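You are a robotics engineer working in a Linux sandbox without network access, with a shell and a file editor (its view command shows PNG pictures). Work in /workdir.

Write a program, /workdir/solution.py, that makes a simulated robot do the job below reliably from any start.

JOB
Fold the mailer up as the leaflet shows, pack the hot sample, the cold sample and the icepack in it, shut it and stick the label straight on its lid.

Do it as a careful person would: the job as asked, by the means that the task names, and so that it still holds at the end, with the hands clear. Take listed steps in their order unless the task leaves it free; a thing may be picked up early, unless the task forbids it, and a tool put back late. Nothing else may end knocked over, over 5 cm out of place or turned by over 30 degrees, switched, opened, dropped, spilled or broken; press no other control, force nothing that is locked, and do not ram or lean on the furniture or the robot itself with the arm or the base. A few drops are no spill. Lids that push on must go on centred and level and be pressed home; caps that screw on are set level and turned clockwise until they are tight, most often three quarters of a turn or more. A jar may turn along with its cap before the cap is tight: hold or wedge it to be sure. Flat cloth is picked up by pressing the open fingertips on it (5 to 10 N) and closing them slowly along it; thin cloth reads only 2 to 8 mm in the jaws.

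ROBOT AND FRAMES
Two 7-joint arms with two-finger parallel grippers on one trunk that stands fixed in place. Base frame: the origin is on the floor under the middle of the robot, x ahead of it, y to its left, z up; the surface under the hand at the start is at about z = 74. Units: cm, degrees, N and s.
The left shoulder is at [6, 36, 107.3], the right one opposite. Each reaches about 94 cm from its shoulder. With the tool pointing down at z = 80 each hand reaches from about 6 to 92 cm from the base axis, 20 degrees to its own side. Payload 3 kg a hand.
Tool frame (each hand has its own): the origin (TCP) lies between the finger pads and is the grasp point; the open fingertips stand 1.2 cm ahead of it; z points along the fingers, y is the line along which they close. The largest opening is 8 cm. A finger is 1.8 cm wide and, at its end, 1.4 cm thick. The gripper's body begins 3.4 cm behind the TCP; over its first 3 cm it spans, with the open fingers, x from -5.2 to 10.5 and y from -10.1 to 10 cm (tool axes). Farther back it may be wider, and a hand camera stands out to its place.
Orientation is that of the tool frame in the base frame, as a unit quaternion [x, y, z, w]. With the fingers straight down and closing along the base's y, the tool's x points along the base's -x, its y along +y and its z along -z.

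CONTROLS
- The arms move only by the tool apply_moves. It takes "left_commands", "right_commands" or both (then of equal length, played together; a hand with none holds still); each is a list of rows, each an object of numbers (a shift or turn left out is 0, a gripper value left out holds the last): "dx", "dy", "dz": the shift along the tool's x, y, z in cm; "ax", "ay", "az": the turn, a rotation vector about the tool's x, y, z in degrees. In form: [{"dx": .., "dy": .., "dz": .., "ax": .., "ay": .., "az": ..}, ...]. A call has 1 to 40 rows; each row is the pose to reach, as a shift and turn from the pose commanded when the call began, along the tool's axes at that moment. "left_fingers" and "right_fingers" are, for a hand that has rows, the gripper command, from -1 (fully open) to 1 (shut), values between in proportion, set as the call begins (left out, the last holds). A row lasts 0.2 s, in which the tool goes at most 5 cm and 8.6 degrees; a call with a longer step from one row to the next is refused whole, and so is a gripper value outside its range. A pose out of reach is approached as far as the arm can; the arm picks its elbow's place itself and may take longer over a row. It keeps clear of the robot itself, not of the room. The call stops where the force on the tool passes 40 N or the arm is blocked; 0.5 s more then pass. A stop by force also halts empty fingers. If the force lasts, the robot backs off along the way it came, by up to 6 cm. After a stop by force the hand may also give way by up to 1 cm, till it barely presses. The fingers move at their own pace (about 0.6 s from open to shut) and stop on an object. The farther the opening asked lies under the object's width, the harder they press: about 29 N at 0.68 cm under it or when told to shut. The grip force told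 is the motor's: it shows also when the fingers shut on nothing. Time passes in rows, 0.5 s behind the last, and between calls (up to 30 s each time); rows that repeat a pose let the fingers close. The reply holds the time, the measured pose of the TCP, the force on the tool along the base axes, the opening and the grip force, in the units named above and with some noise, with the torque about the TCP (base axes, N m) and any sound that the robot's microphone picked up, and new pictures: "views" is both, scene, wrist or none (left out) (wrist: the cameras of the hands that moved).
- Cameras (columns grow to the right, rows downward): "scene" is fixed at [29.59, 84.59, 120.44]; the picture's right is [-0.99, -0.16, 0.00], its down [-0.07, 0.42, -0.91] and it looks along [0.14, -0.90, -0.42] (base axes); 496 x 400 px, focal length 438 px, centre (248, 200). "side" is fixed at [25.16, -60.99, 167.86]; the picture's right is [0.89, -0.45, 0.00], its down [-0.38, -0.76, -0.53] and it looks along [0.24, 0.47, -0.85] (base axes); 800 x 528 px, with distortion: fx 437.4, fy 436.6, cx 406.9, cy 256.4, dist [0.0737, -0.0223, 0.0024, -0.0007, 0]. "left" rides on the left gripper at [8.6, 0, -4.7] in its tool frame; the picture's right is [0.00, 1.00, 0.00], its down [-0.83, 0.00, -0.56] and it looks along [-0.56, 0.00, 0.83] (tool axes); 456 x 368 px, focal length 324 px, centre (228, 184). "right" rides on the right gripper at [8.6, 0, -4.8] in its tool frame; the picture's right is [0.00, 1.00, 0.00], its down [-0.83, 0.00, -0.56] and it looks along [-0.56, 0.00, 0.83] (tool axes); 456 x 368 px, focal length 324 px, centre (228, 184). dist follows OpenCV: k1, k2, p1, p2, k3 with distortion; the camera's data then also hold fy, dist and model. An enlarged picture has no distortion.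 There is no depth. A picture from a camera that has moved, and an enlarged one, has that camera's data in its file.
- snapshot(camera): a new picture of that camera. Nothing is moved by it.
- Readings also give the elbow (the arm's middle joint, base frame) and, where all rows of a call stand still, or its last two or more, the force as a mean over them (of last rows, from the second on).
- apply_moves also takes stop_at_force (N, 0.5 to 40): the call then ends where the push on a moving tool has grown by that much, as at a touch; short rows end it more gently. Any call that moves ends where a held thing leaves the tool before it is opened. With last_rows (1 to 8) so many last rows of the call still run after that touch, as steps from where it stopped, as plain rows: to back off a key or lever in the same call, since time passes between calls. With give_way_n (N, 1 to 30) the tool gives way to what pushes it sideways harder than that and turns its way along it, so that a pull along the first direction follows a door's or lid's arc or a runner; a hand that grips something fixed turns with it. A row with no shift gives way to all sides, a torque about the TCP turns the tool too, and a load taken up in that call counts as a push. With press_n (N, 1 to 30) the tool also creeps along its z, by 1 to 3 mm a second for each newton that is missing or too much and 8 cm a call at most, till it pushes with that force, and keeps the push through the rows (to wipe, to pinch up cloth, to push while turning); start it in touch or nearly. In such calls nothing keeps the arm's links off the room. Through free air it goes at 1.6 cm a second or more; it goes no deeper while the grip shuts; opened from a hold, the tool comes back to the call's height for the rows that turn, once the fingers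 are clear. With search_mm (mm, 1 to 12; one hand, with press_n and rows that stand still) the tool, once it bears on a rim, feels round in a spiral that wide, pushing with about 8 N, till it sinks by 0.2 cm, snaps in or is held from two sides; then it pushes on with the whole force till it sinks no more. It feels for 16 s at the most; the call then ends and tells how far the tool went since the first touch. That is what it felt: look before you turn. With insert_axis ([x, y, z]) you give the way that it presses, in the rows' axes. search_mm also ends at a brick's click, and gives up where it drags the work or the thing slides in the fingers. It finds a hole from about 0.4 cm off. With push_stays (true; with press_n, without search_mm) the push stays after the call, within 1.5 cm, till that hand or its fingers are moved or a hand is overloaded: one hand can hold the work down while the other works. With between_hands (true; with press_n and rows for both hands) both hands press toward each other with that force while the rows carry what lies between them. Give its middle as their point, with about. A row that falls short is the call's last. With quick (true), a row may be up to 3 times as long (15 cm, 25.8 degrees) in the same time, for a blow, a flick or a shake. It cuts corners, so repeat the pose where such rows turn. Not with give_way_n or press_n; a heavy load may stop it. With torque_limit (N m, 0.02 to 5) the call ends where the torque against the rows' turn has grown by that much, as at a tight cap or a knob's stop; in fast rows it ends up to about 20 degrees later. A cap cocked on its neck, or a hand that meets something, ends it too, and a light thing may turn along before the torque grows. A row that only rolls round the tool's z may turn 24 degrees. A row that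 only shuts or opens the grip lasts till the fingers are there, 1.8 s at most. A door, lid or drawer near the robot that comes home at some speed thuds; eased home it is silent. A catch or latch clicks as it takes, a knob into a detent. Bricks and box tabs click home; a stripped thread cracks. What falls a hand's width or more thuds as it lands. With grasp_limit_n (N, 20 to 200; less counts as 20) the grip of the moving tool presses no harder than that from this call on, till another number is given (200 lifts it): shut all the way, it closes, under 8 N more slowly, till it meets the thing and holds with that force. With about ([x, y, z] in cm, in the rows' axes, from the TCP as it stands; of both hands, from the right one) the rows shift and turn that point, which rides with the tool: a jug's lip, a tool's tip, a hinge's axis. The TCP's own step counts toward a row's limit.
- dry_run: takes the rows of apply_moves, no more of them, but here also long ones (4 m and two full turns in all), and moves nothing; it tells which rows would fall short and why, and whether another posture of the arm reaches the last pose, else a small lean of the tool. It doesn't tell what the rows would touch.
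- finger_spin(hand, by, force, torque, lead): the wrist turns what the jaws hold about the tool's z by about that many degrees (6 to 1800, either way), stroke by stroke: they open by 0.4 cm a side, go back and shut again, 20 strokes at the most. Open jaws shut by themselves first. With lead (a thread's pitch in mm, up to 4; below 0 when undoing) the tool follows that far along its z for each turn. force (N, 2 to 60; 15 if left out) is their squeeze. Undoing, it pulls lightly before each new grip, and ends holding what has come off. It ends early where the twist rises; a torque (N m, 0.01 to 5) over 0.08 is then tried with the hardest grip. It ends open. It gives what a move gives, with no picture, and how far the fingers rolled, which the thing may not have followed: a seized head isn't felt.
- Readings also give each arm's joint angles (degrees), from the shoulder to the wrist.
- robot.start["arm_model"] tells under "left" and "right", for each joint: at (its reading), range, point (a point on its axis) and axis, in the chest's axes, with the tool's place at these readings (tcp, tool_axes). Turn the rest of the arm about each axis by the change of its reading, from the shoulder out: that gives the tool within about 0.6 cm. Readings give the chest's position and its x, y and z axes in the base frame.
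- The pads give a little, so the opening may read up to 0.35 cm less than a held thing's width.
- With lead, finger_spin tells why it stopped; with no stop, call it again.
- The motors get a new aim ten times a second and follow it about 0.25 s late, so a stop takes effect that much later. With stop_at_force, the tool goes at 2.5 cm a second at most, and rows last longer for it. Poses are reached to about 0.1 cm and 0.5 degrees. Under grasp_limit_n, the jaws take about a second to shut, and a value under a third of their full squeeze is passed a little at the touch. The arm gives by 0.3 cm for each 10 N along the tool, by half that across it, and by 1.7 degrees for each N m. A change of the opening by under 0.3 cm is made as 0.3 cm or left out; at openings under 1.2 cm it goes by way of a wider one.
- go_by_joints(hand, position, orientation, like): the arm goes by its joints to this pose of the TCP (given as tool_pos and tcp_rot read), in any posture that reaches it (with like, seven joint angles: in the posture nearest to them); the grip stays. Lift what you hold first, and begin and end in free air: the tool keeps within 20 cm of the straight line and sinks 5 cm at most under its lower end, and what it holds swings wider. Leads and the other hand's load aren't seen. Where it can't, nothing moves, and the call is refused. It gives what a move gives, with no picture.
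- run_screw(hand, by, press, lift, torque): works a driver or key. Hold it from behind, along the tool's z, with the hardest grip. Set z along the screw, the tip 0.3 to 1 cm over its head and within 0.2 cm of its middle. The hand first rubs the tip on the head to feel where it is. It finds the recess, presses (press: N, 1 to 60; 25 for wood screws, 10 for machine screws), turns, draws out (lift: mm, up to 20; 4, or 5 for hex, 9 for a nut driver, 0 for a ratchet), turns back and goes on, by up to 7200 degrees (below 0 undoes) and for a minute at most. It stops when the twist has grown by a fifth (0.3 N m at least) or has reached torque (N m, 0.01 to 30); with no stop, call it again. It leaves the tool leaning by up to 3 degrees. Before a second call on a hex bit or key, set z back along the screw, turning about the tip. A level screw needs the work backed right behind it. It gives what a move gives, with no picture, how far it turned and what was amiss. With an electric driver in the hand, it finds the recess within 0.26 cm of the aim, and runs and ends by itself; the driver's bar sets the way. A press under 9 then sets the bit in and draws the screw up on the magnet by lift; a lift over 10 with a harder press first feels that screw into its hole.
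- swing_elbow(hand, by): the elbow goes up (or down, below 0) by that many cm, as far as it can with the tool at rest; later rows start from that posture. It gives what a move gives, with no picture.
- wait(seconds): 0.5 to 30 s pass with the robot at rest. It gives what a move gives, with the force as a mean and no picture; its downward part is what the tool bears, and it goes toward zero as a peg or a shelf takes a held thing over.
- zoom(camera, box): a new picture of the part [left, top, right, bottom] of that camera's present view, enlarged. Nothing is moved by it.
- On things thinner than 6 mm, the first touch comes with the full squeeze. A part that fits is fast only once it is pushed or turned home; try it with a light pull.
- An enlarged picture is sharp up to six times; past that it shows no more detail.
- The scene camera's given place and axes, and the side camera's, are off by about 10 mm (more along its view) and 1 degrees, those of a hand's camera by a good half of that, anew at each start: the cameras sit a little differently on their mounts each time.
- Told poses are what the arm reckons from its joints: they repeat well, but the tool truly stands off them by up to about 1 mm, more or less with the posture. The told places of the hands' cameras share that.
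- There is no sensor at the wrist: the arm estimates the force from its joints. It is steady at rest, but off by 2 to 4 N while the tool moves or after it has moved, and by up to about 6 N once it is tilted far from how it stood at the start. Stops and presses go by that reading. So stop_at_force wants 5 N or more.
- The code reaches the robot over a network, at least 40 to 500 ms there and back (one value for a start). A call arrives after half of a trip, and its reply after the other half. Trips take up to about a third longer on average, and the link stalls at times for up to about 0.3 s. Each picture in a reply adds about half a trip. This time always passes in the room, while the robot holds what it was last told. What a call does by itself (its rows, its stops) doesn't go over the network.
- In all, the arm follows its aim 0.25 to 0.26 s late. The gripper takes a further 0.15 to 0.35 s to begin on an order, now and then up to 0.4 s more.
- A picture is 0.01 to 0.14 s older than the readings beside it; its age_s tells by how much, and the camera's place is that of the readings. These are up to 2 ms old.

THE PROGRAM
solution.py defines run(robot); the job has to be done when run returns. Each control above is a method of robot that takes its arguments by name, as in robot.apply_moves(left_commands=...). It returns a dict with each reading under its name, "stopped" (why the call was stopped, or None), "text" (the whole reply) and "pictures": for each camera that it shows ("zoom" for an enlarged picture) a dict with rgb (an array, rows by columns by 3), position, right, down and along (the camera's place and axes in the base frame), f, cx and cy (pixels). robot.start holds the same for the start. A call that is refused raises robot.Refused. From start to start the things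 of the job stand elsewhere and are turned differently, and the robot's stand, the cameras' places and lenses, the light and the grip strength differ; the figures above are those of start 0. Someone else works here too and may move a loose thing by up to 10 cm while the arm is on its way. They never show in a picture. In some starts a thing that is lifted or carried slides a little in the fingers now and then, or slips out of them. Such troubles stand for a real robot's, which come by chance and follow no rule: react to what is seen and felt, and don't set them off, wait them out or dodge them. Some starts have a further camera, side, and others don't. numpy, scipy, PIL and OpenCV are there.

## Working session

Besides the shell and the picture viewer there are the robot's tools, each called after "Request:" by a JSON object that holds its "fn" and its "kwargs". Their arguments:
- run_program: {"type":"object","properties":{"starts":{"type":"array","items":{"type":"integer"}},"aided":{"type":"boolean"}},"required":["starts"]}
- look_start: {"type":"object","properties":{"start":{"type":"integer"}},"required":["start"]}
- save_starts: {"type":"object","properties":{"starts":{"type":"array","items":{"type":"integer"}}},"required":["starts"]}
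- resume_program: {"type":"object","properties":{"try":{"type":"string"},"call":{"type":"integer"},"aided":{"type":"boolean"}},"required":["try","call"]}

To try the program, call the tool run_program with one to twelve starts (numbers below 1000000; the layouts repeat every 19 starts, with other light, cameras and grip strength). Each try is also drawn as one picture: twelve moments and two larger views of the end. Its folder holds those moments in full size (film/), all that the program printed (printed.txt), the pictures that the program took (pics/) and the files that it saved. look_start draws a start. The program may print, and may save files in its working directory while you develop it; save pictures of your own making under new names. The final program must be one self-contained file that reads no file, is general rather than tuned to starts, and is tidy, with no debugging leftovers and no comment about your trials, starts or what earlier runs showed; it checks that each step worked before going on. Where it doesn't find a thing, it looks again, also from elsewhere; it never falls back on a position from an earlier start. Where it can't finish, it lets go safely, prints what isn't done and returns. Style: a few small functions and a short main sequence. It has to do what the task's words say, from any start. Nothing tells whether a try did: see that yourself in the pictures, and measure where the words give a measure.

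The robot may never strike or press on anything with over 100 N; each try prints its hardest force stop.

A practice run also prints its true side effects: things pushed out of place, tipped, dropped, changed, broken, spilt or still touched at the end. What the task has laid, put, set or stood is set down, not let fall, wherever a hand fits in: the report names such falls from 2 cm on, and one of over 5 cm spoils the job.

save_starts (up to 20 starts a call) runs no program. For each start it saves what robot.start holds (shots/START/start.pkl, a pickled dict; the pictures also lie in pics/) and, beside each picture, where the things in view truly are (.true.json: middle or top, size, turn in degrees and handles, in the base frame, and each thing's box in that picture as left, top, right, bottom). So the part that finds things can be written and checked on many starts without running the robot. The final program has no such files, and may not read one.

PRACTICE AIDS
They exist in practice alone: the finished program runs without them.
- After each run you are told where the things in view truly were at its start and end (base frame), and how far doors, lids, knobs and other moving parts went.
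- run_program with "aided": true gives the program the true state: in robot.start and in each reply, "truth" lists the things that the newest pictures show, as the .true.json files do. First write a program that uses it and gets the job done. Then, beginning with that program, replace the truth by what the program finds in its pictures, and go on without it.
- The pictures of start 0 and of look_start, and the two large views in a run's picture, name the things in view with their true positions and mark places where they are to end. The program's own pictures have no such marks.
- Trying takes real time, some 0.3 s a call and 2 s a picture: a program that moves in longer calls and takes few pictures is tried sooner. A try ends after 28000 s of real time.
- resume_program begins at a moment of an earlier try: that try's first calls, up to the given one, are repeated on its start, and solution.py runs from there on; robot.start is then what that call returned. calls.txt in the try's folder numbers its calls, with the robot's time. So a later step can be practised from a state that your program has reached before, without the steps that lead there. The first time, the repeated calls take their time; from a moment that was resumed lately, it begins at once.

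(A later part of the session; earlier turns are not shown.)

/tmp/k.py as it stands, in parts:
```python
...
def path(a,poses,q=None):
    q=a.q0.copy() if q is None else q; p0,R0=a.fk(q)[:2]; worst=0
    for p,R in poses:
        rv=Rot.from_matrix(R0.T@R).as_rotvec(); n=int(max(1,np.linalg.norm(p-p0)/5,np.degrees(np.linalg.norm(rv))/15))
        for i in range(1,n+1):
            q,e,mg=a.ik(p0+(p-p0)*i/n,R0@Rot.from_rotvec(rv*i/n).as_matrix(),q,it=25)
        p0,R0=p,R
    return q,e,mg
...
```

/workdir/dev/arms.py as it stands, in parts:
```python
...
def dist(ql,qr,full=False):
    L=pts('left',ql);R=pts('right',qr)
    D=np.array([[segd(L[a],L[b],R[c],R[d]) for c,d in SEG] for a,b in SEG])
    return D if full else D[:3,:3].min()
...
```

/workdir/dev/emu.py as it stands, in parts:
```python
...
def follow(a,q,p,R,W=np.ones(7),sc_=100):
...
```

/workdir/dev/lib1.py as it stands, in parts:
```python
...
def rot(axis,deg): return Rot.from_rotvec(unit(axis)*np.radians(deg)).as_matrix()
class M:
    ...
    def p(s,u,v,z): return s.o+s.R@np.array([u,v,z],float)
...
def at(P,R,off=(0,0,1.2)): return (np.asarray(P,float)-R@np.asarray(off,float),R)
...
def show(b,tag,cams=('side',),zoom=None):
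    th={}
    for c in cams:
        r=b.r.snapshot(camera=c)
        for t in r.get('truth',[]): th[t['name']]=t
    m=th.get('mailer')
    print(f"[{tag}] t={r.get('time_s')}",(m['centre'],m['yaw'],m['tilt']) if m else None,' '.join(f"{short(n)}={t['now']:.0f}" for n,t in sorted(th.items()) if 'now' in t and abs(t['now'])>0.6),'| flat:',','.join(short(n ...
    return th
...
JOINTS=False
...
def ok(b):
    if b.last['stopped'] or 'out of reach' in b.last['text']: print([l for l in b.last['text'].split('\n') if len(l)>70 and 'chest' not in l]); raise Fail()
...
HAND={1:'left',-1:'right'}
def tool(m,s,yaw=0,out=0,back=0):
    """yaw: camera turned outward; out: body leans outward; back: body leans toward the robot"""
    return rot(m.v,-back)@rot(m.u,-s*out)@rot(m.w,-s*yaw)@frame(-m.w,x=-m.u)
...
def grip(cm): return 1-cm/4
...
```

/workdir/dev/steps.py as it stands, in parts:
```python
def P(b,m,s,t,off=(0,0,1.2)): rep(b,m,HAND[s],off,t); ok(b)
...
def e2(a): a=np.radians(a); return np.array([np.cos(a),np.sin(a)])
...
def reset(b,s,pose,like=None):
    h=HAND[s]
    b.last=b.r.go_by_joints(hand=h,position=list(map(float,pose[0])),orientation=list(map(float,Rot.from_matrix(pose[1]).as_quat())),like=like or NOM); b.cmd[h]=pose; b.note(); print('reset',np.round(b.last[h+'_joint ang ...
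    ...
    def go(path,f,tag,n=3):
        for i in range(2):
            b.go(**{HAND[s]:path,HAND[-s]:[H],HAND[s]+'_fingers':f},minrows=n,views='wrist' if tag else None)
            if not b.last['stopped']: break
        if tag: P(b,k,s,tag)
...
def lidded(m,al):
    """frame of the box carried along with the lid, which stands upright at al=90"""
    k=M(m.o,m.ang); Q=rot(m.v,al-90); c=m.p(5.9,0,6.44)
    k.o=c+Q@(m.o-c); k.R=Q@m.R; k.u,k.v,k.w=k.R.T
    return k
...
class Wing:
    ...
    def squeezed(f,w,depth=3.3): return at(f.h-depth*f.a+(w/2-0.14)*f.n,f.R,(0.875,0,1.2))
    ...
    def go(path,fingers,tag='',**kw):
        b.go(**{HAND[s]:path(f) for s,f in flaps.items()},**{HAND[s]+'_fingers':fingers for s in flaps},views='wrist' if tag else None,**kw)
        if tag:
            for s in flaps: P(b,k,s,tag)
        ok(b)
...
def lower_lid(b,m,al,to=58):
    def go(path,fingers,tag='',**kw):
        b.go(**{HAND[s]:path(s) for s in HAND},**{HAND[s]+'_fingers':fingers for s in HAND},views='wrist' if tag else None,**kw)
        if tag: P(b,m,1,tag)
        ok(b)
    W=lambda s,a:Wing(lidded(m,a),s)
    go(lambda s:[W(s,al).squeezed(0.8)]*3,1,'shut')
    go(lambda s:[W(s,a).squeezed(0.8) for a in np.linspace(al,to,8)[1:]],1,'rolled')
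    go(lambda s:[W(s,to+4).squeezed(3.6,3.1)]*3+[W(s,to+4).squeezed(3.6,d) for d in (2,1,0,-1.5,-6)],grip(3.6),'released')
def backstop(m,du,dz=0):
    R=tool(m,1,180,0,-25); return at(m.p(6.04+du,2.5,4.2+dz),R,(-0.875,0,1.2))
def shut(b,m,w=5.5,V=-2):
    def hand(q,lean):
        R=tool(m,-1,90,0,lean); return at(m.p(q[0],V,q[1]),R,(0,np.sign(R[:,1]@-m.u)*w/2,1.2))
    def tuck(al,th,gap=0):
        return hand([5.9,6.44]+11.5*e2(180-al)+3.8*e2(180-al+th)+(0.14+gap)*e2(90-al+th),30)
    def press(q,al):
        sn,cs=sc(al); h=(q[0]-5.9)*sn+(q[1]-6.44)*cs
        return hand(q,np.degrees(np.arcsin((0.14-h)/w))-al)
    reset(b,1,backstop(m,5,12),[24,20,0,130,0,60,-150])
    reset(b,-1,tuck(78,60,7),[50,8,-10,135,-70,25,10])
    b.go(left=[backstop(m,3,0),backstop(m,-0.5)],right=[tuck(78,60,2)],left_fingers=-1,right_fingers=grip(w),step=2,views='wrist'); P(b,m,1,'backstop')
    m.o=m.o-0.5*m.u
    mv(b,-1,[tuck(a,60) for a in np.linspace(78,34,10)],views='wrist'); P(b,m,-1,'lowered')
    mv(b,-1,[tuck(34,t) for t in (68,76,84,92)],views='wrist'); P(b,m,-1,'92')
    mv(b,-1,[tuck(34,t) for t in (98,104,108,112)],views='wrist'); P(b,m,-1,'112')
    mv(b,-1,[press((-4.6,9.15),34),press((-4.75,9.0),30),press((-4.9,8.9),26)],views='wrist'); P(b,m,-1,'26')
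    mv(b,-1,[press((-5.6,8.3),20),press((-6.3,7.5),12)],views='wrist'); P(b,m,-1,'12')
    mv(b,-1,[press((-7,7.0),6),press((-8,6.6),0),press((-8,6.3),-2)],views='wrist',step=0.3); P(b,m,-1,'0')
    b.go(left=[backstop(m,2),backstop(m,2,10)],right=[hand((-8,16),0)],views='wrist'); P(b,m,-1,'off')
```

```bash
cd /workdir; cat dev/vis.py; cat dev/mk.sh; for e in 58 60 61 63 64 65 67 68; do echo "#### e$e"; cat dev/e$e.py; done
```

```text
import cv2
from scipy.optimize import least_squares
from scipy.ndimage import map_coordinates, gaussian_filter
TABLE=74.0
CARD=0.28
class View:
    """A hand camera's picture, with the correction of that camera's mount."""
    def __init__(s,picture,mount):
        s.pic=picture; s.mount=mount; s.rgb=np.asarray(picture['rgb'])
        soft=gaussian_filter(s.rgb.astype(np.float32),(0.7,0.7,0))
        s.tint=soft[...,2]-soft[...,0]
        s.hue=s.tint/(soft.sum(2)+30)
    def pose(s):
        axes=np.column_stack([s.pic[k] for k in('right','down','along')])
        return np.asarray(s.pic['position'])+axes@s.mount[:3],axes@Rot.from_rotvec(np.radians(s.mount[3:])).as_matrix()
    def project(s,P):
        eye,axes=s.pose(); d=(np.asarray(P)-eye)@axes
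        return s.pic['f']*d[...,:2]/np.maximum(d[...,2:],0.5)+[s.pic['cx']-0.5,s.pic['cy']-0.5]
    def at(s,image,q):
        return map_coordinates(image,[q[...,1],q[...,0]],order=1,cval=np.nan)
    def plan(s,image,xs,ys,z):
        X,Y=np.meshgrid(xs,ys,indexing='ij')
        return s.at(image,s.project(np.stack([X,Y,np.full(X.shape,z)],-1)))
HALF=[(-12.2,1.05),(-12.2,9.98),(-12,9.98),(-11.8,13),(-10.38,15.5),(-6.03,15.42),(-6.03,16.62),(-5.65,16.62),(-5.33,23.48),(5.33,23.48),(5.65,16.62),(6.03,16.62),(6.03,15.42),(10.38,15.5),(11.8,13),(12,9.98),(12.35,9.2),(12.97,10.98),(14.12,12.36),(15.58,13.54),(17.3,14.6),(21.12,14.6),(23.02,9.2),(23.75,9.2),(23.75,8.75),(27.63,8.75),(28.76,8.1),(29.35,6.96)]
OUTLINE=np.array(HALF+[(u,-v) for u,v in HALF[::-1]])
def samples(poly,gap=0.6,closed=True):
    P,N=[],[]
    for a,b in zip(poly,np.roll(poly,-1,0) if closed else poly[1:]):
        L=np.linalg.norm(b-a)
        if L<1.2: continue
        for t in np.linspace(0.4/L,1-0.4/L,int(L/gap)): P.append(a+t*(b-a)); N.append([-(b-a)[1]/L,(b-a)[0]/L])
    return np.array(P),np.array(N)
def find_flat(views):
    xs,ys=np.arange(5,100,0.5),np.arange(-55,55,0.5)
    hue=np.array([v.plan(v.hue,xs,ys,TABLE) for v in views])
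    score=np.clip((hue>0.15).sum(0)-(hue<-0.08).sum(0),-1,1).astype(np.float32)
    score=np.pad(score,62); best=(-1e9,)
    for ang in range(-180,180,3):
        t=np.zeros((125,125),np.float32)
        cv2.fillPoly(t,[np.round(62+2*(OUTLINE@rot(Z,ang)[:2,:2].T)[:,::-1]).astype(np.int32)],1)
        c=cv2.matchTemplate(score,t,cv2.TM_CCORR); i,j=np.unravel_index(c.argmax(),c.shape)
        best=max(best,(c[i,j]/t.sum(),xs[i],ys[j],ang))
    return best
def edges(view,P,N,reach):
    """Where the card's blue ends near the points P, along their outward normals N."""
    q=view.project(P); n=view.project(P+0.1*N)-q
    t=view.project(P+0.1*np.cross(N,Z))-q; t/=np.linalg.norm(t,axis=1)[:,None]
    n-=t*(n*t).sum(1)[:,None]; n/=np.linalg.norm(n,axis=1)[:,None]
    steps=np.arange(-reach-3,reach+3.01,0.5); line=q[:,None]+steps[None,:,None]*n[:,None]
    tint,hue=view.at(view.tint,line),view.at(view.hue,line)
    drop=np.nan_to_num(tint[:,4:-8]-tint[:,8:-4])*(hue[:,:-12]>0.12)*(hue[:,12:]<-0.05)
    i=drop.argmax(1); k=np.arange(len(i)); good=(drop[k,i]>20)&(i>0)&(i<drop.shape[1]-1)
    i=np.clip(i,1,drop.shape[1]-2); a,b,c=drop[k,i-1],drop[k,i],drop[k,i+1]
    shift=steps[i+6]+0.25*(a-c)/np.minimum(a-2*b+c,-1e-6)
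    return good,q+shift[:,None]*n,n
def fit_flat(views,x,mounts=()):
    uv,nuv=samples(OUTLINE); x=np.concatenate([x,*mounts])
    def place(x):
        for i,mt in enumerate(mounts): mt[:]=x[3+6*i:9+6*i]
        m=M(x[:2],x[2]); return m.o+np.c_[uv,np.full(len(uv),CARD)]@m.R.T,nuv@m.R[:,:2].T
    for reach in (20,10,4,3):
        P,N=place(x); seen=[edges(v,P,N,reach) for v in views]
        def misfit(x):
            P=place(x)[0]
            return np.concatenate([((v.project(P[g])-q[g])*n[g]).sum(1) for v,(g,q,n) in zip(views,seen)]+[x[3:]/0.6*0.7])
        r=least_squares(misfit,x,loss='soft_l1',f_scale=0.1*reach); x=r.x
    P,N=place(x)
    return x,r.fun,seen,P

CAM=np.array([8.6,0,-4.7])
def eye(s,target,dist,yaw,tilt):
    R=rot(Z,-s*yaw)@rot([0,1,0],34-tilt)@frame(-Z,x=[-1,0,0])
    along=R@unit([-0.56,0,0.83])
    return (np.asarray(target)-dist*along-R@CAM,R)
def view(b,s): return View(b.last['pictures'][HAND[s]],b.S['mount'][s])
def survey(b):
    b.S['mount']={1:np.zeros(6),-1:np.zeros(6)}
    b.go(left=[eye(1,(50,19,74),53,0,12)],right=[eye(-1,(50,-19,74),53,0,12)],views='wrist'); ok(b)
    V=[view(b,1),view(b,-1)]; x=find_flat(V)[1:]; c=M(x[:2],x[2]).p(6,0,0)
    b.go(left=[eye(1,c+[0,5,0],44,85,32)],right=[eye(-1,c-[0,5,0],44,85,32)],views='wrist'); ok(b)
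    V+=[view(b,1),view(b,-1)]
    x,f,seen,_=fit_flat(V,x,list(b.S['mount'].values()))
    print('survey',x,np.median(abs(f)),len(f))
    return M(x[:2],x[2]),V
#!/bin/bash
cd /workdir; cat dev/lib0.py dev/lib1.py "$@" > solution.py; python3 -m py_compile solution.py
#### e58
HIDE=set(); JOINTS=True
def main(b):
    m,V=survey(b); g=M((23+9.2,-2),0)
    shove(b,m,g)
    b.go(left=[eye(1,g.p(0,4,0),30,70,25)],views='wrist'); x=fit_flat([view(b,1)],[*g.o[:2],0])[0]; m=M(x[:2],x[2]); print(x)
    crease_back(b,m)
    park(b,m,-1); m=carry(b,m,1,(38,0)); print(m.o,m.ang)
    reset(b,-1,(m.p(0,-27,20),tool(m,-1)),OUT)
    back_ear(b,m,-1,B=65); front_ear(b,m,-1); park(b,m,-1)
    m=carry(b,m,1,(42,0)); print(m.o,m.ang); take(b,m,-1); park(b,m,1)
    mv(b,-1,[holding(m,-1,90,0.35)],step=0.2); m=now(b); print(m.o,m.ang)
    reset(b,1,(m.p(0,27,20),tool(m,1)),OUT)
    back_ear(b,m,1,B=65); front_ear(b,m,1); park(b,m,1)
    b.S['m']=(m.o[:2],m.ang); b.note(); show(b,'ears',('side','scene'))
#### e60
HIDE=set(); JOINTS=True
def main(b):
    m=now(b)
    b.last=b.r.swing_elbow(hand='right',by=15); print(b.last['text'])
    back_ear(b,m,-1); front_ear(b,m,-1); park(b,m,-1)
    m=carry(b,m,1,(42,0)); print(m.o,m.ang)
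    reset(b,-1,(m.p(-2,-20,18),tool(m,-1,90)),[24,-4,-8,149,0,35,-73])
    take(b,m,-1); park(b,m,1)
    mv(b,-1,[holding(m,-1,90,0.35)],step=0.2); m=now(b); print(m.o,m.ang)
    back_ear(b,m,1); front_ear(b,m,1); park(b,m,1)
    b.S['m']=(m.o[:2],m.ang); b.note(); show(b,'ears',('side','scene'))
#### e61
HIDE={'Rbe','Rfe','Lbe','Lfe'}; JOINTS=False
def main(b):
    m=M((42.1,-0.1),0); g=M((37.5-5.9,0),0); b.S['g']=(g.o[:2],0); k=tipped(g,87)
    reset(b,1,(m.p(-3,25,22),tool(m,1)))
    tip(b,m,-1,g)
    roll(b,g,1)
    show(b,'rolled',('side','scene'))
#### e63
HIDE={'Lfe','Lbe'}; JOINTS=True
def main(b):
    g=M(*b.S['g']); k=tipped(g,87)
    p,R=holding(k,1,88); mv(b,1,[(p-6*R[:,2]+3*k.v,R)],grip(2.5)); ok(b)
    mv(b,-1,[holding(k,-1,89,0.25)]); ok(b)
    take(b,k,1,88)
    p,R=b.cmd['right']; mv(b,-1,[(p+8*Z-6*g.v,R)]); ok(b)
    reset(b,-1,(g.p(8,-25,24),tool(g,-1)))
    roll(b,g,-1)
    show(b,'rolled',('side','scene'))
#### e64
HIDE={'Lfe','Lbe','Low','Lwt','Liw','Rbe','Rfe'}; JOINTS=False
def main(b):
    g=M(*b.S['g']); k=tipped(g,87)
    roll(b,g,-1)
    show(b,'rolled',('side','scene'))
#### e65
HIDE={'Lfe','Lbe','Low','Lwt','Liw','Rbe','Rfe','Row','Rwt','Riw','F'}; JOINTS=True
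def things(b):
    T={}
    for c in ('side','scene'):
        for t in b.r.snapshot(camera=c)['truth']: T[t['name']]=t
    return T
def main(b):
    g=M(*b.S['g']); m=M((46,0),0)
    p,R=b.cmd['right']; mv(b,-1,[(p+10*Z-8*g.v,R)]); ok(b)
    reset(b,-1,(m.p(-3,-27,26),tool(m,-1)))
    stand_up(b,g,1,m)
    mv(b,1,[(m.p(-5,22,16),tool(m,1,30))]); T=things(b); m=truthM({'truth':T.values()}); print(m.o,m.ang)
    for n,v in (('hot sample',-5.1),('cold sample',0),('icepack',5.1)): pack(b,m,T[n],v)
    mv(b,1,[(m.p(-3,27,26),tool(m,1))]); T=things(b); m=truthM({'truth':T.values()}); print(m.o,m.ang,[(n,m.loc(T[n]['centre']),T[n]['yaw']) for n in ('hot sample','cold sample','icepack')])
    b.S['m']=(m.o[:2],m.ang); b.note()
    f=Flap(m,-1,0); mv(b,-1,[(m.p(5.9,-12,32),f.R)]); crease(b,m,{-1:f},70)
    mv(b,-1,[f.vee(80,4.9),f.vee(70,4.9,4)],views='wrist'); P(b,m,-1,'tuck done'); show(b,'tuck',('side','scene'))
#### e67
HIDE={'Lfe','Lbe','Low','Liw','Rbe','Rfe','Row','Riw','F'}; JOINTS=True
def things(b):
    T={}
    for c in ('side','scene'):
        for t in b.r.snapshot(camera=c)['truth']: T[t['name']]=t
    return T
def main(b):
    m=M((46,0),0)
    b.go(left=[holding(m,1,90,0.3)],right=[(m.p(3,-14,33),tool(m,-1,70,10))]); ok(b)
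    crease_tuck(b,m,-1)
    mv(b,-1,[(m.p(3,-27,28),tool(m,-1,60,10))]); let_go(b,1)
    mv(b,1,[(m.p(-5,22,16),tool(m,1,30))]); T=things(b); m=truthM({'truth':T.values()}); print(m.o,m.ang,T['mailer lid']['now'],T['mailer tuck flap']['now'])
    for n,v in (('hot sample',-5.1),('cold sample',0),('icepack',5.1)): pack(b,m,T[n],v)
    mv(b,1,[(m.p(-1,25,14),tool(m,1))]); T=things(b); m=truthM({'truth':T.values()}); print(m.o,m.ang,[(n,m.loc(T[n]['centre']),T[n]['yaw']) for n in ('hot sample','cold sample','icepack')])
    b.S['m']=(m.o[:2],m.ang); b.S['al']=90-T['mailer lid']['now']; b.note()
    crease_wings(b,m,b.S['al'])
    show(b,'wings',('side','scene'))
#### e68
HIDE={'Lfe','Lbe','Low','Liw','Rbe','Rfe','Row','Riw','F'}; JOINTS=True
def main(b):
    m=M(*b.S['m'])
    lower_lid(b,m,b.S['al'])
    show(b,'lowered',('side','scene'))
    shut(b,m)
    show(b,'shut',('side','scene'))
```

```bash
cd /workdir; ls runs/085_start16 runs/085_start16/film runs/085_start16/pics | head -80; cat runs/085_start16/printed.txt | cut -c1-400; tail -12 runs/085_start16/calls.txt | cut -c1-200; cat dev/kin.py dev/emu.py dev/arms.py
```

```text
runs/085_start16:
calls.txt
film
film.png
pics
printed.txt
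solution.py
state.pkl

runs/085_start16/film:
00_236s.png
01_248s.png
02_264s.png
03_264s.png
04_279s.png
05_294s.png
06_311s.png
07_328s.png
08_346s.png
09_346s.png
10_351s.png
11_356s.png

runs/085_start16/pics:
201_left.json
201_left.png
201_right.json
201_right.png
202_left.json
202_left.png
202_right.json
202_right.png
204_left.json
204_left.png
204_right.json
204_right.png
205_left.json
205_left.png
205_right.json
205_right.png
206_side.json
206_side.png
207_scene.json
207_scene.png
resumed /workdir/runs/084_start16/state.pkl
shut tip [ 7.83  6.27 12.76] F [0.6 1.  0.7] Fo [-3.3  0.5 -2.3] 0.66 (array([-0.1, -0.1,  0.2]), -90.0, 0) B=89.7 Lwing=172.0 Lwt=82.9 lid=-19.5 tuck=60.5  [29, 28, -15, 123, 87, 73, 53]
rolled tip [ 2.14  6.31 12.01] F [1.6 3.9 2.7] Fo [-3.8 -0.7  0.1] 0.66 (array([ 0. , -0.1,  0.1]), -90.0, 0) B=91.2 Lwing=172.0 Lwt=82.9 lid=30.4 tuck=60.5  [35, 18, -14, 144, 118, 62, -14]
released tip [ 1.23 15.62 11.58] F [1.3 1.6 0.5] Fo [-2.4  1.5 -2.1] 3.56 (array([-1.6, -0.2,  0.1]), -91.0, 0) Lwing=100.0 Lwt=82.9 lid=7.1 Rwing=100.2 Rwt=82.9 tuck=60.2  [27, 16, -20, 148, 104, 68, -11]
[lowered] t=None ([44.6, -0.3, 74.1], -91.0, 0) Liw=96 Lwing=100 Low=90 Lwt=83 lid=7 Riw=96 Rwing=100 Row=90 Rwt=83 tuck=60 | flat: 
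reset [15, 38, 18, 88, 2, 78, -150] [30.1, 27.0, 127.51]
Traceback (most recent call last):
  File "solution.py", line 126, in run
    try: main(b)
         ~~~~^^^
  File "solution.py", line 485, in main
    shut(b,m)
    ~~~~^^^^^
  File "solution.py", line 470, in shut
    reset(b,-1,tuck(78,60,7),[50,8,-10,135,-70,25,10])
    ~~~~~^^^^^^^^^^^^^^^^^^^^^^^^^^^^^^^^^^^^^^^^^^^^^
  File "solution.py", line 295, in reset
    b.last=b.r.go_by_joints(hand=h,position=list(map(float,pose[0])),orientation=list(map(float,Rot.from_matrix(pose[1]).as_quat())),like=like or NOM); b.cmd[h]=pose; b.note(); print('reset',np.round(b.last[h+'_joint angles']).astype(int).tolist(),b.last[h+'_elbow']); ok(b)
           ~~~~~~~~~~~~~~~~^^^^^^^^^^^^^^^^^^^^^^^^^^^^^^^^^^^^^^^^^^^^^^^^^^^^^^^^^^^^^^^^^^^^^^^^^^^^^^^^^^^^^^^^^^^^^^^^^^^^^^^^^^^^^^^^^^^^^^^^^^^
Refused: it found no way there; nothing moved
150 335.0 s apply_moves
151 337.5 s apply_moves
152 338.9 s apply_moves
153 340.4 s apply_moves
154 342.3 s apply_moves
155 343.8 s apply_moves
156 345.8 s apply_moves
157 348.2 s apply_moves
158 350.8 s apply_moves
159 351.1 s snapshot
160 351.4 s snapshot
161 355.6 s go_by_joints
import numpy as np,pickle
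from scipy.spatial.transform import Rotation as Rot
S=pickle.load(open('/workdir/shots/0/start.pkl','rb'))
AM=S['arm_model']; CH=np.array([0,0,107.3])
def rodr(a,t):
    K=np.array([[0,-a[2],a[1]],[a[2],0,-a[0]],[-a[1],a[0],0]]); return np.eye(3)+np.sin(t)*K+(1-np.cos(t))*K@K
class Arm:
    def __init__(s,h):
        m=AM[h]; s.h=h; s.q0=np.array(m['at']); s.lim=np.array(m['range']); s.pt=np.array(m['point'])+CH
        s.ax=np.array(m['axis']); s.ax/=np.linalg.norm(s.ax,axis=1)[:,None]; s.tcp=np.array(m['tcp'])+CH; s.R0=np.array(m['tool_axes']).T
    def fk(s,q):
        R=np.eye(3); t=np.zeros(3); P=[];A=[]
        for i in range(7):
            P.append(R@s.pt[i]+t); A.append(R@s.ax[i])
            r=rodr(s.ax[i],np.radians(q[i]-s.q0[i])); t=t+R@(s.pt[i]-r@s.pt[i]); R=R@r
        return R@s.tcp+t,R@s.R0,np.array(P),np.array(A)
    def ik(s,p,R,q=None,it=60,pref=None):
        q=(s.q0 if q is None else np.array(q,float)).copy(); mid=s.lim.mean(1); half=(s.lim[:,1]-s.lim[:,0])/2
        for k in range(it):
            pp,RR,P,A=s.fk(q)
            e=np.r_[(p-pp)/30,Rot.from_matrix(R@RR.T).as_rotvec()]
            J=np.vstack([np.cross(A,pp-P).T/30,A.T])
            Ji=J.T@np.linalg.inv(J@J.T+1e-4*np.eye(6))
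            x=(q-mid)/half; g=-0.5*x**7
            if pref is not None: g=g+0.05*np.radians(pref-q)
            d=Ji@e+(np.eye(7)-Ji@J)@g*(1 if k<it-8 else 0)
            d*=min(1,0.3/(np.abs(d).max()+1e-9))
            q=np.clip(q+np.degrees(d),s.lim[:,0],s.lim[:,1])
        pp,RR,P,A=s.fk(q)
        return q,np.linalg.norm(p-pp)+np.degrees(Rot.from_matrix(R@RR.T).magnitude())*0.3,min((q-s.lim[:,0]).min(),(s.lim[:,1]-q).min())
ARM={h:Arm(h) for h in('left','right')}
if __name__=='__main__':
    np.set_printoptions(precision=1,suppress=True,linewidth=200)
    print(ARM['right'].fk([31.0, -0.3, 12.4, 137.3, 24.0, 70.9, 29.5])[:3])
    print(ARM['left'].fk([-78.1, -96.3, 78.9, 125.5, 82.8, 110.3, 118.7])[0])
    exec(open('/workdir/dev/lib0.py').read()); exec(open('/workdir/dev/lib1.py').read())
    np.set_printoptions(precision=0,suppress=True,linewidth=200)
    a=ARM['right']
    for x in (35,45,55):
      for nm,ax in (('toward robot',[0,-1,0]),('away',[0,1,0]),('to own side',[1,0,0]),('to other side',[-1,0,0])):
        out=[]
        q=None
        for lean in (0,20,40,60,80):
            R=rot(ax,lean)@frame(-Z,x=[-1,0,0]); q,e,mg=a.ik(np.array([x,0,80.]),R,q); out.append(f'{lean}:{e:.1f}/{mg:.0f}')
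        print(x,nm,out,q)
import sys; sys.path.insert(0,'/workdir/dev')
from kin import *
exec(open('/workdir/dev/lib0.py').read()); exec(open('/workdir/dev/lib1.py').read())
np.set_printoptions(precision=0,suppress=True,linewidth=200)
def follow(a,q,p,R,W=np.ones(7),sc_=100):
    q=np.array(q,float); p0,R0,_,_=a.fk(q); rv=Rot.from_matrix(R@R0.T).as_rotvec()
    n=int(max(np.linalg.norm(p-p0)/1,np.degrees(np.linalg.norm(rv))/2,1))+1
    for i in range(1,n+1):
        pt=p0+(p-p0)*i/n; Rt=Rot.from_rotvec(rv*i/n).as_matrix()@R0
        for k in range(3):
            pp,RR,P,A=a.fk(q); e=np.r_[(pt-pp)/sc_,Rot.from_matrix(Rt@RR.T).as_rotvec()]
            J=np.vstack([np.cross(A,pp-P).T/sc_,A.T])*W
            q=q+np.degrees(W*(J.T@np.linalg.solve(J@J.T+1e-6*np.eye(6),e)))
    return q
if __name__=='__main__':
    a=ARM['left']
    obs=[[-1.9,-20.5,45.3,158.1,23.2,39.2,25.9],[14,9,9,161,103,36,-74],[20,-2,15,161,99,32,-55],[22,5,16,156,107,29,-61],[28,17,19,144,118,23,-66],[49,18,7,144,77,9,-17]]
    for q0,q1 in zip(obs,obs[1:]):
        p,R,P,A=a.fk(q1); print(q1,follow(a,q0,p,R),'elbow',P[3],'wrist',P[5],'tcp',p,'z',R[:,2]*100)
from emu import *
def pts(h,q):
    a=ARM[h]; p,R,P,A=a.fk(q)
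    return dict(sh=P[1],el=P[3],wr=P[5],j7=P[6],fl=p-R[:,2]*10.3,tcp=p)
def segd(a,b,c,d):
    t=np.linspace(0,1,15)[:,None]; A=a+(b-a)*t; C=c+(d-c)*t
    return np.linalg.norm(A[:,None]-C[None],axis=2).min()
SEG=[('el','wr'),('wr','j7'),('j7','fl'),('fl','tcp')]
def dist(ql,qr,full=False):
    L=pts('left',ql);R=pts('right',qr)
    D=np.array([[segd(L[a],L[b],R[c],R[d]) for c,d in SEG] for a,b in SEG])
    return D if full else D[:3,:3].min()
def swivel(h,q):
    P=ARM[h].fk(q)[2]; d=unit(P[5]-P[1]); e=P[3]-P[1]; e-=d*(e@d); up=unit(Z-d*d[2]); side=np.cross(up,d)*(1 if h=='left' else -1)
    return np.degrees(np.arctan2(e@side,e@up))
def posture(h,p,R,sw):
    a=ARM[h]; q,_,_=a.ik(p,R,[25,-15,0,150,0,40,25])
    for k in range(400):
        an=swivel(h,q)
        if abs(an-sw)<0.6: break
        pp,RR,P,A=a.fk(q); J=np.vstack([np.cross(A,pp-P).T/100,A.T]); n=np.linalg.svd(J)[2][-1]
        q=follow(a,q+n*np.sign((swivel(h,q+n)-an)*(sw-an)),p,R)
    return q
if __name__=='__main__':
    np.set_printoptions(precision=1)
    ql=[79.1, 36.4, -34.4, 125.6, 42.0, 30.0, 15.4]; qr=[30.6, 16.5, 1.7, 157.3, -7.1, 6.0, -53.5]
    print(pts('left',ql),pts('right',qr),sep='\n'); print(dist(ql,qr,True)); print(swivel('left',ql),swivel('right',qr))
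    m=M((42,2),3); ql=posture('left',m.p(-5.9,7,4.5),tool(m,1,90),0); qr=posture('right',m.p(0,-27,20),tool(m,-1),0)
    qr=follow(ARM['right'],qr,*at(m.p(0,-20,3),tool(m,-1))); qr=follow(ARM['right'],qr,*at(m.p(0,0,3),tool(m,-1)))
    print(ql,qr,swivel('right',qr)); print(dist(ql,qr,True))
```

View /workdir/runs/085_start16/pics/206_side.png

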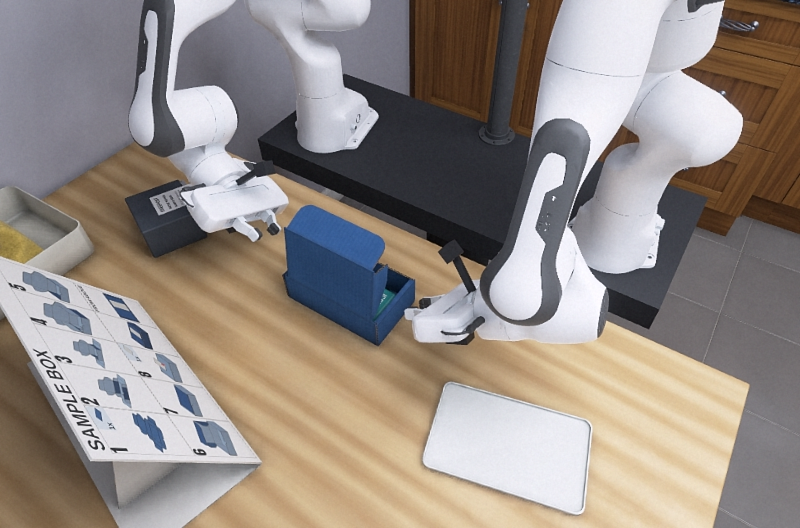

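View /workdir/runs/085_start16/pics/207_scene.png

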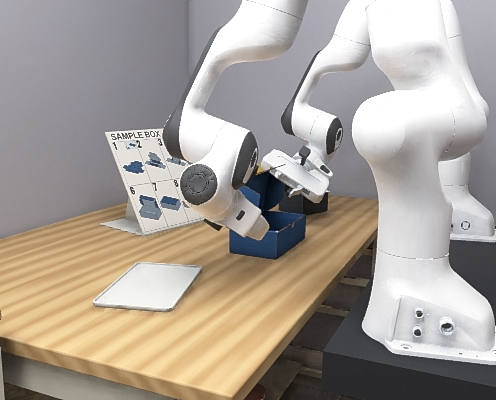

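```bash
cd /workdir; python3 - <<'E'
import re
s=open('dev/steps.py').read()
old=s[s.index("    reset(b,1,backstop(m,5,12)"):s.index("    b.go(left=[backstop(m,3,0)")]
new='''    away=lambda s:[(b.cmd[HAND[s]][0]+6*s*m.v+6*Z,b.cmd[HAND[s]][1]),(m.p(2,s*24,24),tool(m,s,-45,10))]
    b.go(left=away(1)+[(m.p(8,22,24),tool(m,1,70)),(m.p(13,18,18),tool(m,1,170,0,-15)),backstop(m,6,6)],
         right=away(-1)+[(m.p(-2,-22,27),tool(m,-1,20)),(m.p(-2,-14,29),tool(m,-1,90,0,15)),tuck(78,60,7)],turn=14,step=5,quick=True,views='wrist'); P(b,m,1,'ready'); P(b,m,-1,'ready')
'''
s=s.replace(old,new)
open('dev/steps.py','w').write(s)
E
cat > /tmp/t.py <<'E'
import sys; sys.path.insert(0,'/workdir/dev')
from arms import *
exec(open('/workdir/dev/steps.py').read())
m=M((44.6,-0.3),-1); w=5.5;V=-2
def hand(q,lean):
    R=tool(m,-1,90,0,lean); return at(m.p(q[0],V,q[1]),R,(0,np.sign(R[:,1]@-m.u)*w/2,1.2))
def tuck(al,th,gap=0):
    return hand([5.9,6.44]+11.5*e2(180-al)+3.8*e2(180-al+th)+(0.14+gap)*e2(90-al+th),30)
q={h:np.array([27,16,-20,148,104,68,-11.]) for h in('left','right')}
c={h:ARM[h].fk(q[h])[:2] for h in q}
away=lambda s:[(c[HAND[s]][0]+6*s*m.v+6*Z,c[HAND[s]][1]),(m.p(2,s*24,24),tool(m,s,-45,10))]
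L=away(1)+[(m.p(8,22,24),tool(m,1,70)),(m.p(13,18,18),tool(m,1,170,0,-15)),backstop(m,6,6),backstop(m,0),backstop(m,0),backstop(m,0)]
R=away(-1)+[(m.p(-2,-22,27),tool(m,-1,20)),(m.p(-2,-14,29),tool(m,-1,90,0,15)),tuck(78,60,7),tuck(34,60),tuck(34,112),hand((-8,6.6),0)]
for l,r in zip(L,R):
    q['left']=follow(ARM['left'],q['left'],*l); q['right']=follow(ARM['right'],q['right'],*r)
    print(q['left'],q['right'],dist(q['left'],q['right']))
E
python3 /tmp/t.py
```

```text
[ 23.   4. -26. 151.  90.  68.  -3.] [ 23.   4. -26. 152.  90.  68.  -3.] 63.685065495340424
[ 21. -14.  -7. 149.  12.  43.  50.] [ 19. -16.  -5. 151.  12.  42.  51.] 51.46948157824696
[ 29.  -3. -11. 136.  -1.  46. -53.] [ 27. -24.  -6. 153.  -3.  51.   4.] 45.20522655558477
[  23.   19.   -5.  114.    7.   61. -157.] [ 40. -24.  -7. 154. -18.  39. -43.] 36.93171518700282
[  28.   41.    2.   89.   11.   72. -156.] [ 35.  -4.   5. 138. -41.  29. -15.] 14.908613665925673
[  30.   39.    3.  103.   12.   60. -157.] [ 38.   6.   7. 146. -76.  23.  26.] 20.422111952148697
[  30.   39.    3.  103.   12.   60. -157.] [ 37.  12.   6. 142. -82.  21.  29.] 18.924347009479796
[  30.   39.    3.  103.   12.   60. -157.] [ 15.  19.  27. 141. -22.  23. -28.] 16.79796417511116
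```

```bash
cd /workdir; cat > /tmp/t.py <<'E'
import sys; sys.path.insert(0,'/workdir/dev')
from arms import *
exec(open('/workdir/dev/steps.py').read())
m=M((44.6,-0.3),-1); w=5.5
def hand(q,lean,V,out):
    R=rot(m.u,out)@tool(m,-1,90,0,lean); return at(m.p(q[0],V,q[1]),R,(0,np.sign(R[:,1]@-m.u)*w/2,1.2))
def tuck(al,th,gap,V,out):
    return hand([5.9,6.44]+11.5*e2(180-al)+3.8*e2(180-al+th)+(0.14+gap)*e2(90-al+th),30,V,out)
for bk,out,vv,ro,V in ((25,0,2.5,0,-2),(25,20,2.5,0,-2),(25,20,2.5,20,-2),(35,20,2.5,20,-2),(10,20,2.5,25,-2),(25,0,2.5,30,-2),(25,20,2.5,30,-2),(25,20,0,30,0)):
    def backstop(m,du,dz=0):
        R=tool(m,1,180,out,-bk); return at(m.p(6.04+du,vv,3.7+dz),R,(-0.875,0,1.2))
    q={h:np.array([27,16,-20,148,104,68,-11.]) for h in('left','right')}
    c={h:ARM[h].fk(q[h])[:2] for h in q}
    away=lambda s:[(c[HAND[s]][0]+6*s*m.v+6*Z,c[HAND[s]][1]),(m.p(2,s*24,24),tool(m,s,-45,10))]
    L=away(1)+[(m.p(8,22,24),tool(m,1,70)),(m.p(13,18,18),tool(m,1,170,0,-15)),backstop(m,6,6),backstop(m,0),backstop(m,0),backstop(m,0)]
    R=away(-1)+[(m.p(-2,-22,27),tool(m,-1,20)),(m.p(-2,-14,29),tool(m,-1,90,0,15)),tuck(78,60,7,V,ro),tuck(34,60,0,V,ro),tuck(34,112,0,V,ro),hand((-8,6.6),0,V,ro)]
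    D=[]
    for l,r in zip(L,R):
        q['left']=follow(ARM['left'],q['left'],*l); q['right']=follow(ARM['right'],q['right'],*r)
        D.append(dist(q['left'],q['right']))
        if len(D)==7: qq=q['left'],q['right']
    print((bk,out,vv,ro,V),np.array(D),*qq)
E
python3 /tmp/t.py
```

```text
(25, 0, 2.5, 0, -2) [64. 51. 45. 37. 15. 20. 19. 17.] [  30.   40.    3.  103.   12.   59. -157.] [ 37.  12.   6. 142. -82.  21.  29.]
(25, 20, 2.5, 0, -2) [64. 51. 45. 37. 19. 22. 20. 18.] [  21.   37.    9.  111.   32.   49. -173.] [ 37.  12.   6. 142. -82.  21.  29.]
(25, 20, 2.5, 20, -2) [64. 51. 45. 37. 22. 24. 22. 20.] [  21.   37.    9.  111.   32.   49. -173.] [  20.   14.   17.  138. -134.   10.   84.]
(35, 20, 2.5, 20, -2) [64. 51. 45. 37. 24. 27. 25. 22.] [  20.   42.    8.  103.   32.   62. -170.] [  20.   14.   17.  138. -134.   10.   84.]
(10, 20, 2.5, 25, -2) [64. 51. 45. 37. 20. 21. 20. 19.] [  22.   32.   12.  122.   35.   29. -178.] [ -15.   21.   51.  141. -139.   18.   82.]
(25, 0, 2.5, 30, -2) [64. 51. 45. 37. 20. 24. 22. 20.] [  30.   40.    3.  103.   12.   59. -157.] [ 63.  24. -21. 157.  -6. -41. -28.]
(25, 20, 2.5, 30, -2) [64. 51. 45. 37. 24. 26. 24. 22.] [  21.   37.    9.  111.   32.   49. -173.] [ 63.  24. -21. 157.  -6. -41. -28.]
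(25, 20, 0, 30, 0) [64. 51. 45. 37. 20. 23. 21. 19.] [  23.   39.    9.  109.   32.   49. -171.] [ 46.  23.   1. 155.   8. -40. -42.]
```

```bash
cd /workdir; python3 - <<'E'
s=open('dev/steps.py').read()
s=s[:s.index("def backstop(")]
s=s.replace("""    go(lambda s:[W(s,to+4).squeezed(3.6,3.1)]*3+[W(s,to+4).squeezed(3.6,d) for d in (2,1,0,-1.5,-6)],grip(3.6),'released')
""","""def free_lid(b,m,to=58,rest=83):
    W=lambda s,a:Wing(lidded(m,a),s)
    both(b,m,lambda s:[W(s,a).squeezed(0.8) for a in np.linspace(to,rest,4)[1:]],1,'back')
    both(b,m,lambda s:[W(s,rest).squeezed(3.6,3.1)]*2+[W(s,rest).squeezed(3.6,d) for d in (2,1,0,-1.5,-3)],grip(3.6),'released')
def both(b,m,path,fingers,tag='',**kw):
    for i in range(2):
        b.go(**{HAND[s]:path(s) for s in HAND},**{HAND[s]+'_fingers':fingers for s in HAND},views='wrist' if tag else None,**kw)
        if not b.last['stopped'] or 'force' in b.last['stopped']: break
    if tag: P(b,m,1,tag)
    ok(b)
def shut(b,m,rest=83,r1=3.0,r2=4.5,V=6.6):
    def hand(s,q,lean,w,out=0):
        R=tool(m,s,-90,65,lean); return at(m.p(q[0],s*(V+out),q[1]),R,(-0.875,np.sign(R[:,1]@m.u)*w/2,1.2))
    def on_lid(al,r): return [5.9,6.44]+r*e2(180-al)+0.14*e2(90-al)
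    def on_tuck(al,th): return [5.9,6.44]+11.5*e2(180-al)+r1*e2(180-al+th)+0.14*e2(90-al+th)
    def span(th): return np.linalg.norm(on_lid(0,11.5-r2)-on_tuck(0,th))
    def vee(s,al,th):
        d=on_lid(al,11.5-r2)-on_tuck(al,th)
        return hand(s,on_lid(al,11.5-r2),np.degrees(np.arctan2(d[1],d[0])),span(th))
    w=span(66); print('span',[span(t) for t in (66,80,95,108,120)])
    def front(s,al,th,up=0,out=0,lean=-25): return hand(s,on_tuck(al,th)+[0,up],lean,-w,out)
    both(b,m,lambda s:[front(s,rest,60,2,6),front(s,rest,60,2)],grip(w),'over')
    both(b,m,lambda s:[front(s,a,t) for a,t in ((78,60),(70,63),(62,66))]+[vee(s,55,66)],grip(w),'lowered',step=1)
    for al,th in ((54,80),(53,95),(52,108),(51,120)):
        both(b,m,lambda s:[vee(s,al,th)]*2,grip(span(th)),f'{th}')
    both(b,m,lambda s:[vee(s,a,120) for a in (45,40,35)],grip(span(120)),'35')
    both(b,m,lambda s:[vee(s,a,120) for a in (30,26,22)],grip(span(120)),'22')
    both(b,m,lambda s:[hand(s,on_lid(19,7),16,5.5)]*3,grip(5.5),'open')
    both(b,m,lambda s:[hand(s,on_lid(17,7),10,7)]*3,grip(7),'open')
    both(b,m,lambda s:[hand(s,on_lid(a,7),5,7) for a in (12,8,4,2,0,-2,-2)],grip(7),'pressed')
    both(b,m,lambda s:[hand(s,on_lid(20,7),5,7),hand(s,on_lid(40,7),0,7,10)],grip(7),'off')
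""")
open('dev/steps.py','w').write(s)
E
cat > dev/e69.py <<'E'
HIDE={'Lfe','Lbe','Low','Liw','Rbe','Rfe','Row','Riw','F'}; JOINTS=True
def main(b):
    m=M(*b.S['m'])
    free_lid(b,m)
    shut(b,m)
    show(b,'shut',('side','scene'))
E
dev/mk.sh dev/vis.py dev/steps.py dev/e69.py
```

```text
(no output)
```

Request:
{"fn": "resume_program", "kwargs": {"try": "085_start16", "call": 157, "aided": true}}

```text
start 16: the program ran to its end; ended at 371 s after 11 calls; force stops 0; side effects: sample box lid is still touched; sample box flap is still touched; picture: runs/086_start16/film.png
truly, at the start (base frame, cm): mailer middle [38.5, -7.3, 74.1], turned -88.0 degrees; hot sample middle [56.5, 29.9, 75.2], turned 12.0 degrees; mailer inside top [38.9, -7.3, 74.3], turned -88.0 degrees; cold sample middle [54.6, 37.1, 75.2], turned 15.0 degrees; icepack middle [52.7, 44.4, 75.2], turned 18.0 degrees; label middle [46.2, -41.2, 81.5], turned -115.0 degrees; sample box leaflet middle [80.9, -15.8, 87.3], turned -105.0 degrees; sample tray middle [54.6, 37.1, 74.4], turned 15.0 degrees; mailer tuck flap middle [65.0, -6.6, 74.1], turned to -0.0 degrees (shut 90.0, open 0.0); mailer right lid wing middle [56.8, -18.4, 74.1], turned to 0.0 degrees (shut 90.0, open 0.0); mailer lid middle [56.4, -6.8, 74.1], turned to -0.0 degrees (shut 90.0, open 0.0); mailer right back ear middle [47.8, -19.7, 74.1], turned to 0.0 degrees (shut 90.0, open 0.0); mailer left inner wall middle [38.0, 13.1, 74.1], turned to 0.0 degrees (shut 90.0, open 0.0); mailer back wall middle [47.6, -7.1, 74.1], turned to -0.0 degrees (shut 90.0, open 0.0); mailer left wall top middle [38.1, 9.7, 74.1], turned to 0.0 degrees (shut 90.0, open 0.0); mailer left back ear middle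 [47.1, 5.5, 74.1], turned to 0.0 degrees (shut 90.0, open 0.0)
truly, at the end (base frame, cm): mailer middle [46.7, -0.1, 74.1], turned -90.0 degrees; hot sample middle [46.3, -5.6, 75.1], turned -1.0 degrees; cold sample middle [46.5, -0.5, 75.1], turned -1.0 degrees; icepack middle [46.3, 5.1, 75.1], turned 1.0 degrees; mailer left lid wing middle [46.1, 8.6, 80.5], turned to 101.5 degrees (shut 90.0, open 0.0); mailer left wall top middle [46.6, 9.9, 80.5], turned to 83.0 degrees (shut 90.0, open 0.0); mailer right wall top middle [46.7, -10.2, 80.5], turned to 83.0 degrees (shut 90.0, open 0.0); mailer right front ear middle [43.5, -10.2, 77.2], turned to 89.5 degrees (shut 90.0, open 0.0); mailer left inner wall middle [46.6, 9.5, 77.4], turned to 96.3 degrees (shut 90.0, open 0.0); mailer right inner wall middle [46.7, -9.8, 77.4], turned to 96.3 degrees (shut 90.0, open 0.0); mailer tuck flap middle [41.9, -0.2, 81.8], turned to 113.9 degrees (shut 90.0, open 0.0); mailer left outer wall middle [46.6, 10.2, 77.3], turned to 89.6 degrees (shut 90.0, open 0.0); mailer right outer wall middle [46.7, -10.5, 77.3], turned to 89.6 degrees (shut 90.0, open 0.0); mailer lid middle [47.1, -0.1, 82.6], turned to 67.2 degrees (shut 90.0, open 0.0); mailer front wall middle [40.8, -0.2, 77.3], turned to 90.0 degrees (shut 90.0, open 0.0); mailer back wall middle [52.5, -0.1, 77.3], turned to 91.2 degrees (shut 90.0, open 0.0)
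truly, parts that move: mailer tuck flap turns from 90 (shut) to 0 (open) degrees: -0 at the start, -0 to 115.2 on the way, 113.9 at the end; mailer right lid wing turns from 90 (shut) to 0 (open) degrees: 0 at the start, 0 to 172 on the way, 101.6 at the end; mailer lid turns from 90 (shut) to 0 (open) degrees: -0 at the start, -19.5 to 67.2 on the way, 67.2 at the end; mailer right back ear turns from 90 (shut) to 0 (open) degrees: 0 at the start, 0 to 89.5 on the way, 89.5 at the end; mailer left inner wall turns from 90 (shut) to 0 (open) degrees: 0 at the start, 0 to 96.4 on the way, 96.3 at the end; mailer back wall turns from 90 (shut) to 0 (open) degrees: -0 at the start, -0 to 91.2 on the way, 91.2 at the end; mailer left wall top turns from 90 (shut) to 0 (open) degrees: 0 at the start, 0 to 83 on the way, 83 at the end; mailer left back ear turns from 90 (shut) to 0 (open) degrees: 0 at the start, 0 to 89.5 on the way, 89.5 at the end
F [-0.8  4.7  4.5] Fo [-1.5 -0.4 -1.6] 0.66 (array([0. , 0. , 0.1]), -90.0, 0) B=90.9 Lwing=172.0 Lwt=82.9 lid=5.8 Rwing=172.0 Rwt=82.9 tuck=60.5  [33, 20, -14, 135, 100, 63, 21]
released tip [ 3.46 12.58 12.87] F [0.6 0.6 2.2] Fo [-2.4  1.  -2.2] 3.56 (array([0. , 0. , 0.1]), -90.0, 0) Lwing=101.8 Lwt=82.9 Rwing=101.9 Rwt=82.9  [28, 17, -18, 140, 95, 66, 18]
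span [np.float64(6.4941197053709665), np.float64(6.003248293196626), np.float64(5.388081320555733), np.float64(4.7911453017285695), np.float64(4.198506085257864)]
over tip [ 5.07  6.17 20.56] F [0.5 2.9 0.3] Fo [-1.6  1.9 -1.5] 6.46 (array([0. , 0. , 0.1]), -90.0, 0) B=90.7 Lwing=101.8 Lwt=82.9 lid=5.8 Rwing=101.9 Rwt=82.9 tuck=60.5  [29, 15, -15, 130, 82, 73, 65]
lowered tip [-0.43  6.26 14.6 ] F [1.5 1.9 2.5] Fo [-0.8  0.5  0.8] 6.48 (array([-0.1,  0. ,  0.1]), -90.0, 0) B=91.2 Lwing=101.6 Lwt=82.9 lid=31.8 Rwing=101.7 Rwt=82.9 tuck=70.8  [32, 18, -16, 137, 86, 73, 59]
80 tip [-0.54  6.21 14.14] F [2.2 0.8 3. ] Fo [-3.2  2.1 -1.6] 5.98 (array([-0.2,  0. ,  0.1]), -90.0, 0) B=91.2 Lwing=101.6 Lwt=82.9 lid=32.5 Rwing=101.7 Rwt=82.9 tuck=85.5  [33, 17, -16, 138, 89, 70, 53]
95 tip [-0.55  6.25 13.73] F [0.9 1.1 1.5] Fo [-3.2  0.6 -1.2] 5.4 (array([-0.2,  0. ,  0.1]), -90.0, 0) B=91.2 Lwing=101.6 Lwt=82.9 lid=33.4 Rwing=101.7 Rwt=82.9 tuck=99.5  [33, 17, -15, 139, 91, 68, 46]
108 tip [-0.47  6.29 13.4 ] F [-0.3  3.7  1. ] Fo [-1.8 -0.7  0.2] 4.84 (array([-0.1,  0. ,  0.1]), -90.0, 0) B=91.2 Lwing=101.6 Lwt=82.9 lid=34.4 Rwing=101.6 Rwt=82.9 tuck=110.8  [34, 16, -15, 140, 94, 66, 40]
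120 tip [-0.29  6.23 13.33] F [1.4 0.9 6. ] Fo [-1.1  0.8 -1.3] 4.34 (array([0.1, 0. , 0.1]), -90.0, 0) B=91.2 Lwing=101.5 Lwt=82.9 lid=35.3 Rwing=101.6 Rwt=82.9 tuck=115.2  [34, 16, -15, 141, 95, 65, 36]
35 tip [-1.9   6.2  11.34] F [0.6 1.  5.9] Fo [-1.3  0.7 -0.5] 4.28 (array([0.2, 0. , 0.1]), -90.0, 0) Lwing=101.5 Lwt=83.0 lid=52.1 Rwing=101.6 Rwt=83.0 tuck=115.2  [35, 16, -13, 145, 106, 62, 13]
STOPPED stopped in row 3 (left hand): the held thing left the tool; the commanded pose is now the measured one
STOPPED stopped in row 4 (right hand): the held thing left the tool; the commanded pose is now the measured one
22 tip [-2.7   6.21  9.26] F [1.9 0.6 2.6] Fo [-3.3  0.  -0.3] 4.28 (array([0.5, 0. , 0.1]), -90.0, 0) Lwing=101.5 Lwt=83.0 lid=67.0 Rwing=101.6 Rwt=83.0 tuck=115.2  [35, 18, -12, 147, 116, 62, -5]
['stopped in row 4 (right hand): the held thing left the tool; the commanded pose is now the measured one']
ABORT
```

```bash
cd /workdir; tail -4 runs/086_start16/calls.txt; python3 - <<'E'
s=open('dev/steps.py').read()
s=s.replace("""def shut(b,m,rest=83,r1=3.0,r2=4.5,V=6.6):""","""def shut(b,m,rest=83,r1=3.0,r2=4.5,V=6.6,skip=False):""")
a=s.index("    both(b,m,lambda s:[front(s,rest,60,2,6)"); c=s.index("    both(b,m,lambda s:[hand(s,on_lid(19,7)")
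s=s[:a]+"    if not skip:\n"+"".join("    "+l+"\n" for l in s[a:c].splitlines())+s[c:]
s=s.replace("""    if tag: P(b,m,1,tag)
    ok(b)
def shut""","""    if b.last['stopped'] and 'held thing' in b.last['stopped']: b.last['stopped']=None
    if tag: P(b,m,1,tag)
    ok(b)
def shut""")
open('dev/steps.py','w').write(s)
E
cat > dev/e70.py <<'E'
HIDE={'Lfe','Lbe','Low','Liw','Rbe','Rfe','Row','Riw','F'}; JOINTS=True
def main(b):
    m=M(*b.S['m']); m.o=m.p(0.4,0,0)
    shut(b,m,skip=True)
    th=show(b,'shut',('side','scene'))
    for n,t in th.items(): print(n,t)
E
dev/mk.sh dev/vis.py dev/steps.py dev/e70.py
```

```text
165 364.6 s apply_moves
166 366.0 s apply_moves
167 368.3 s apply_moves
168 370.7 s apply_moves
```

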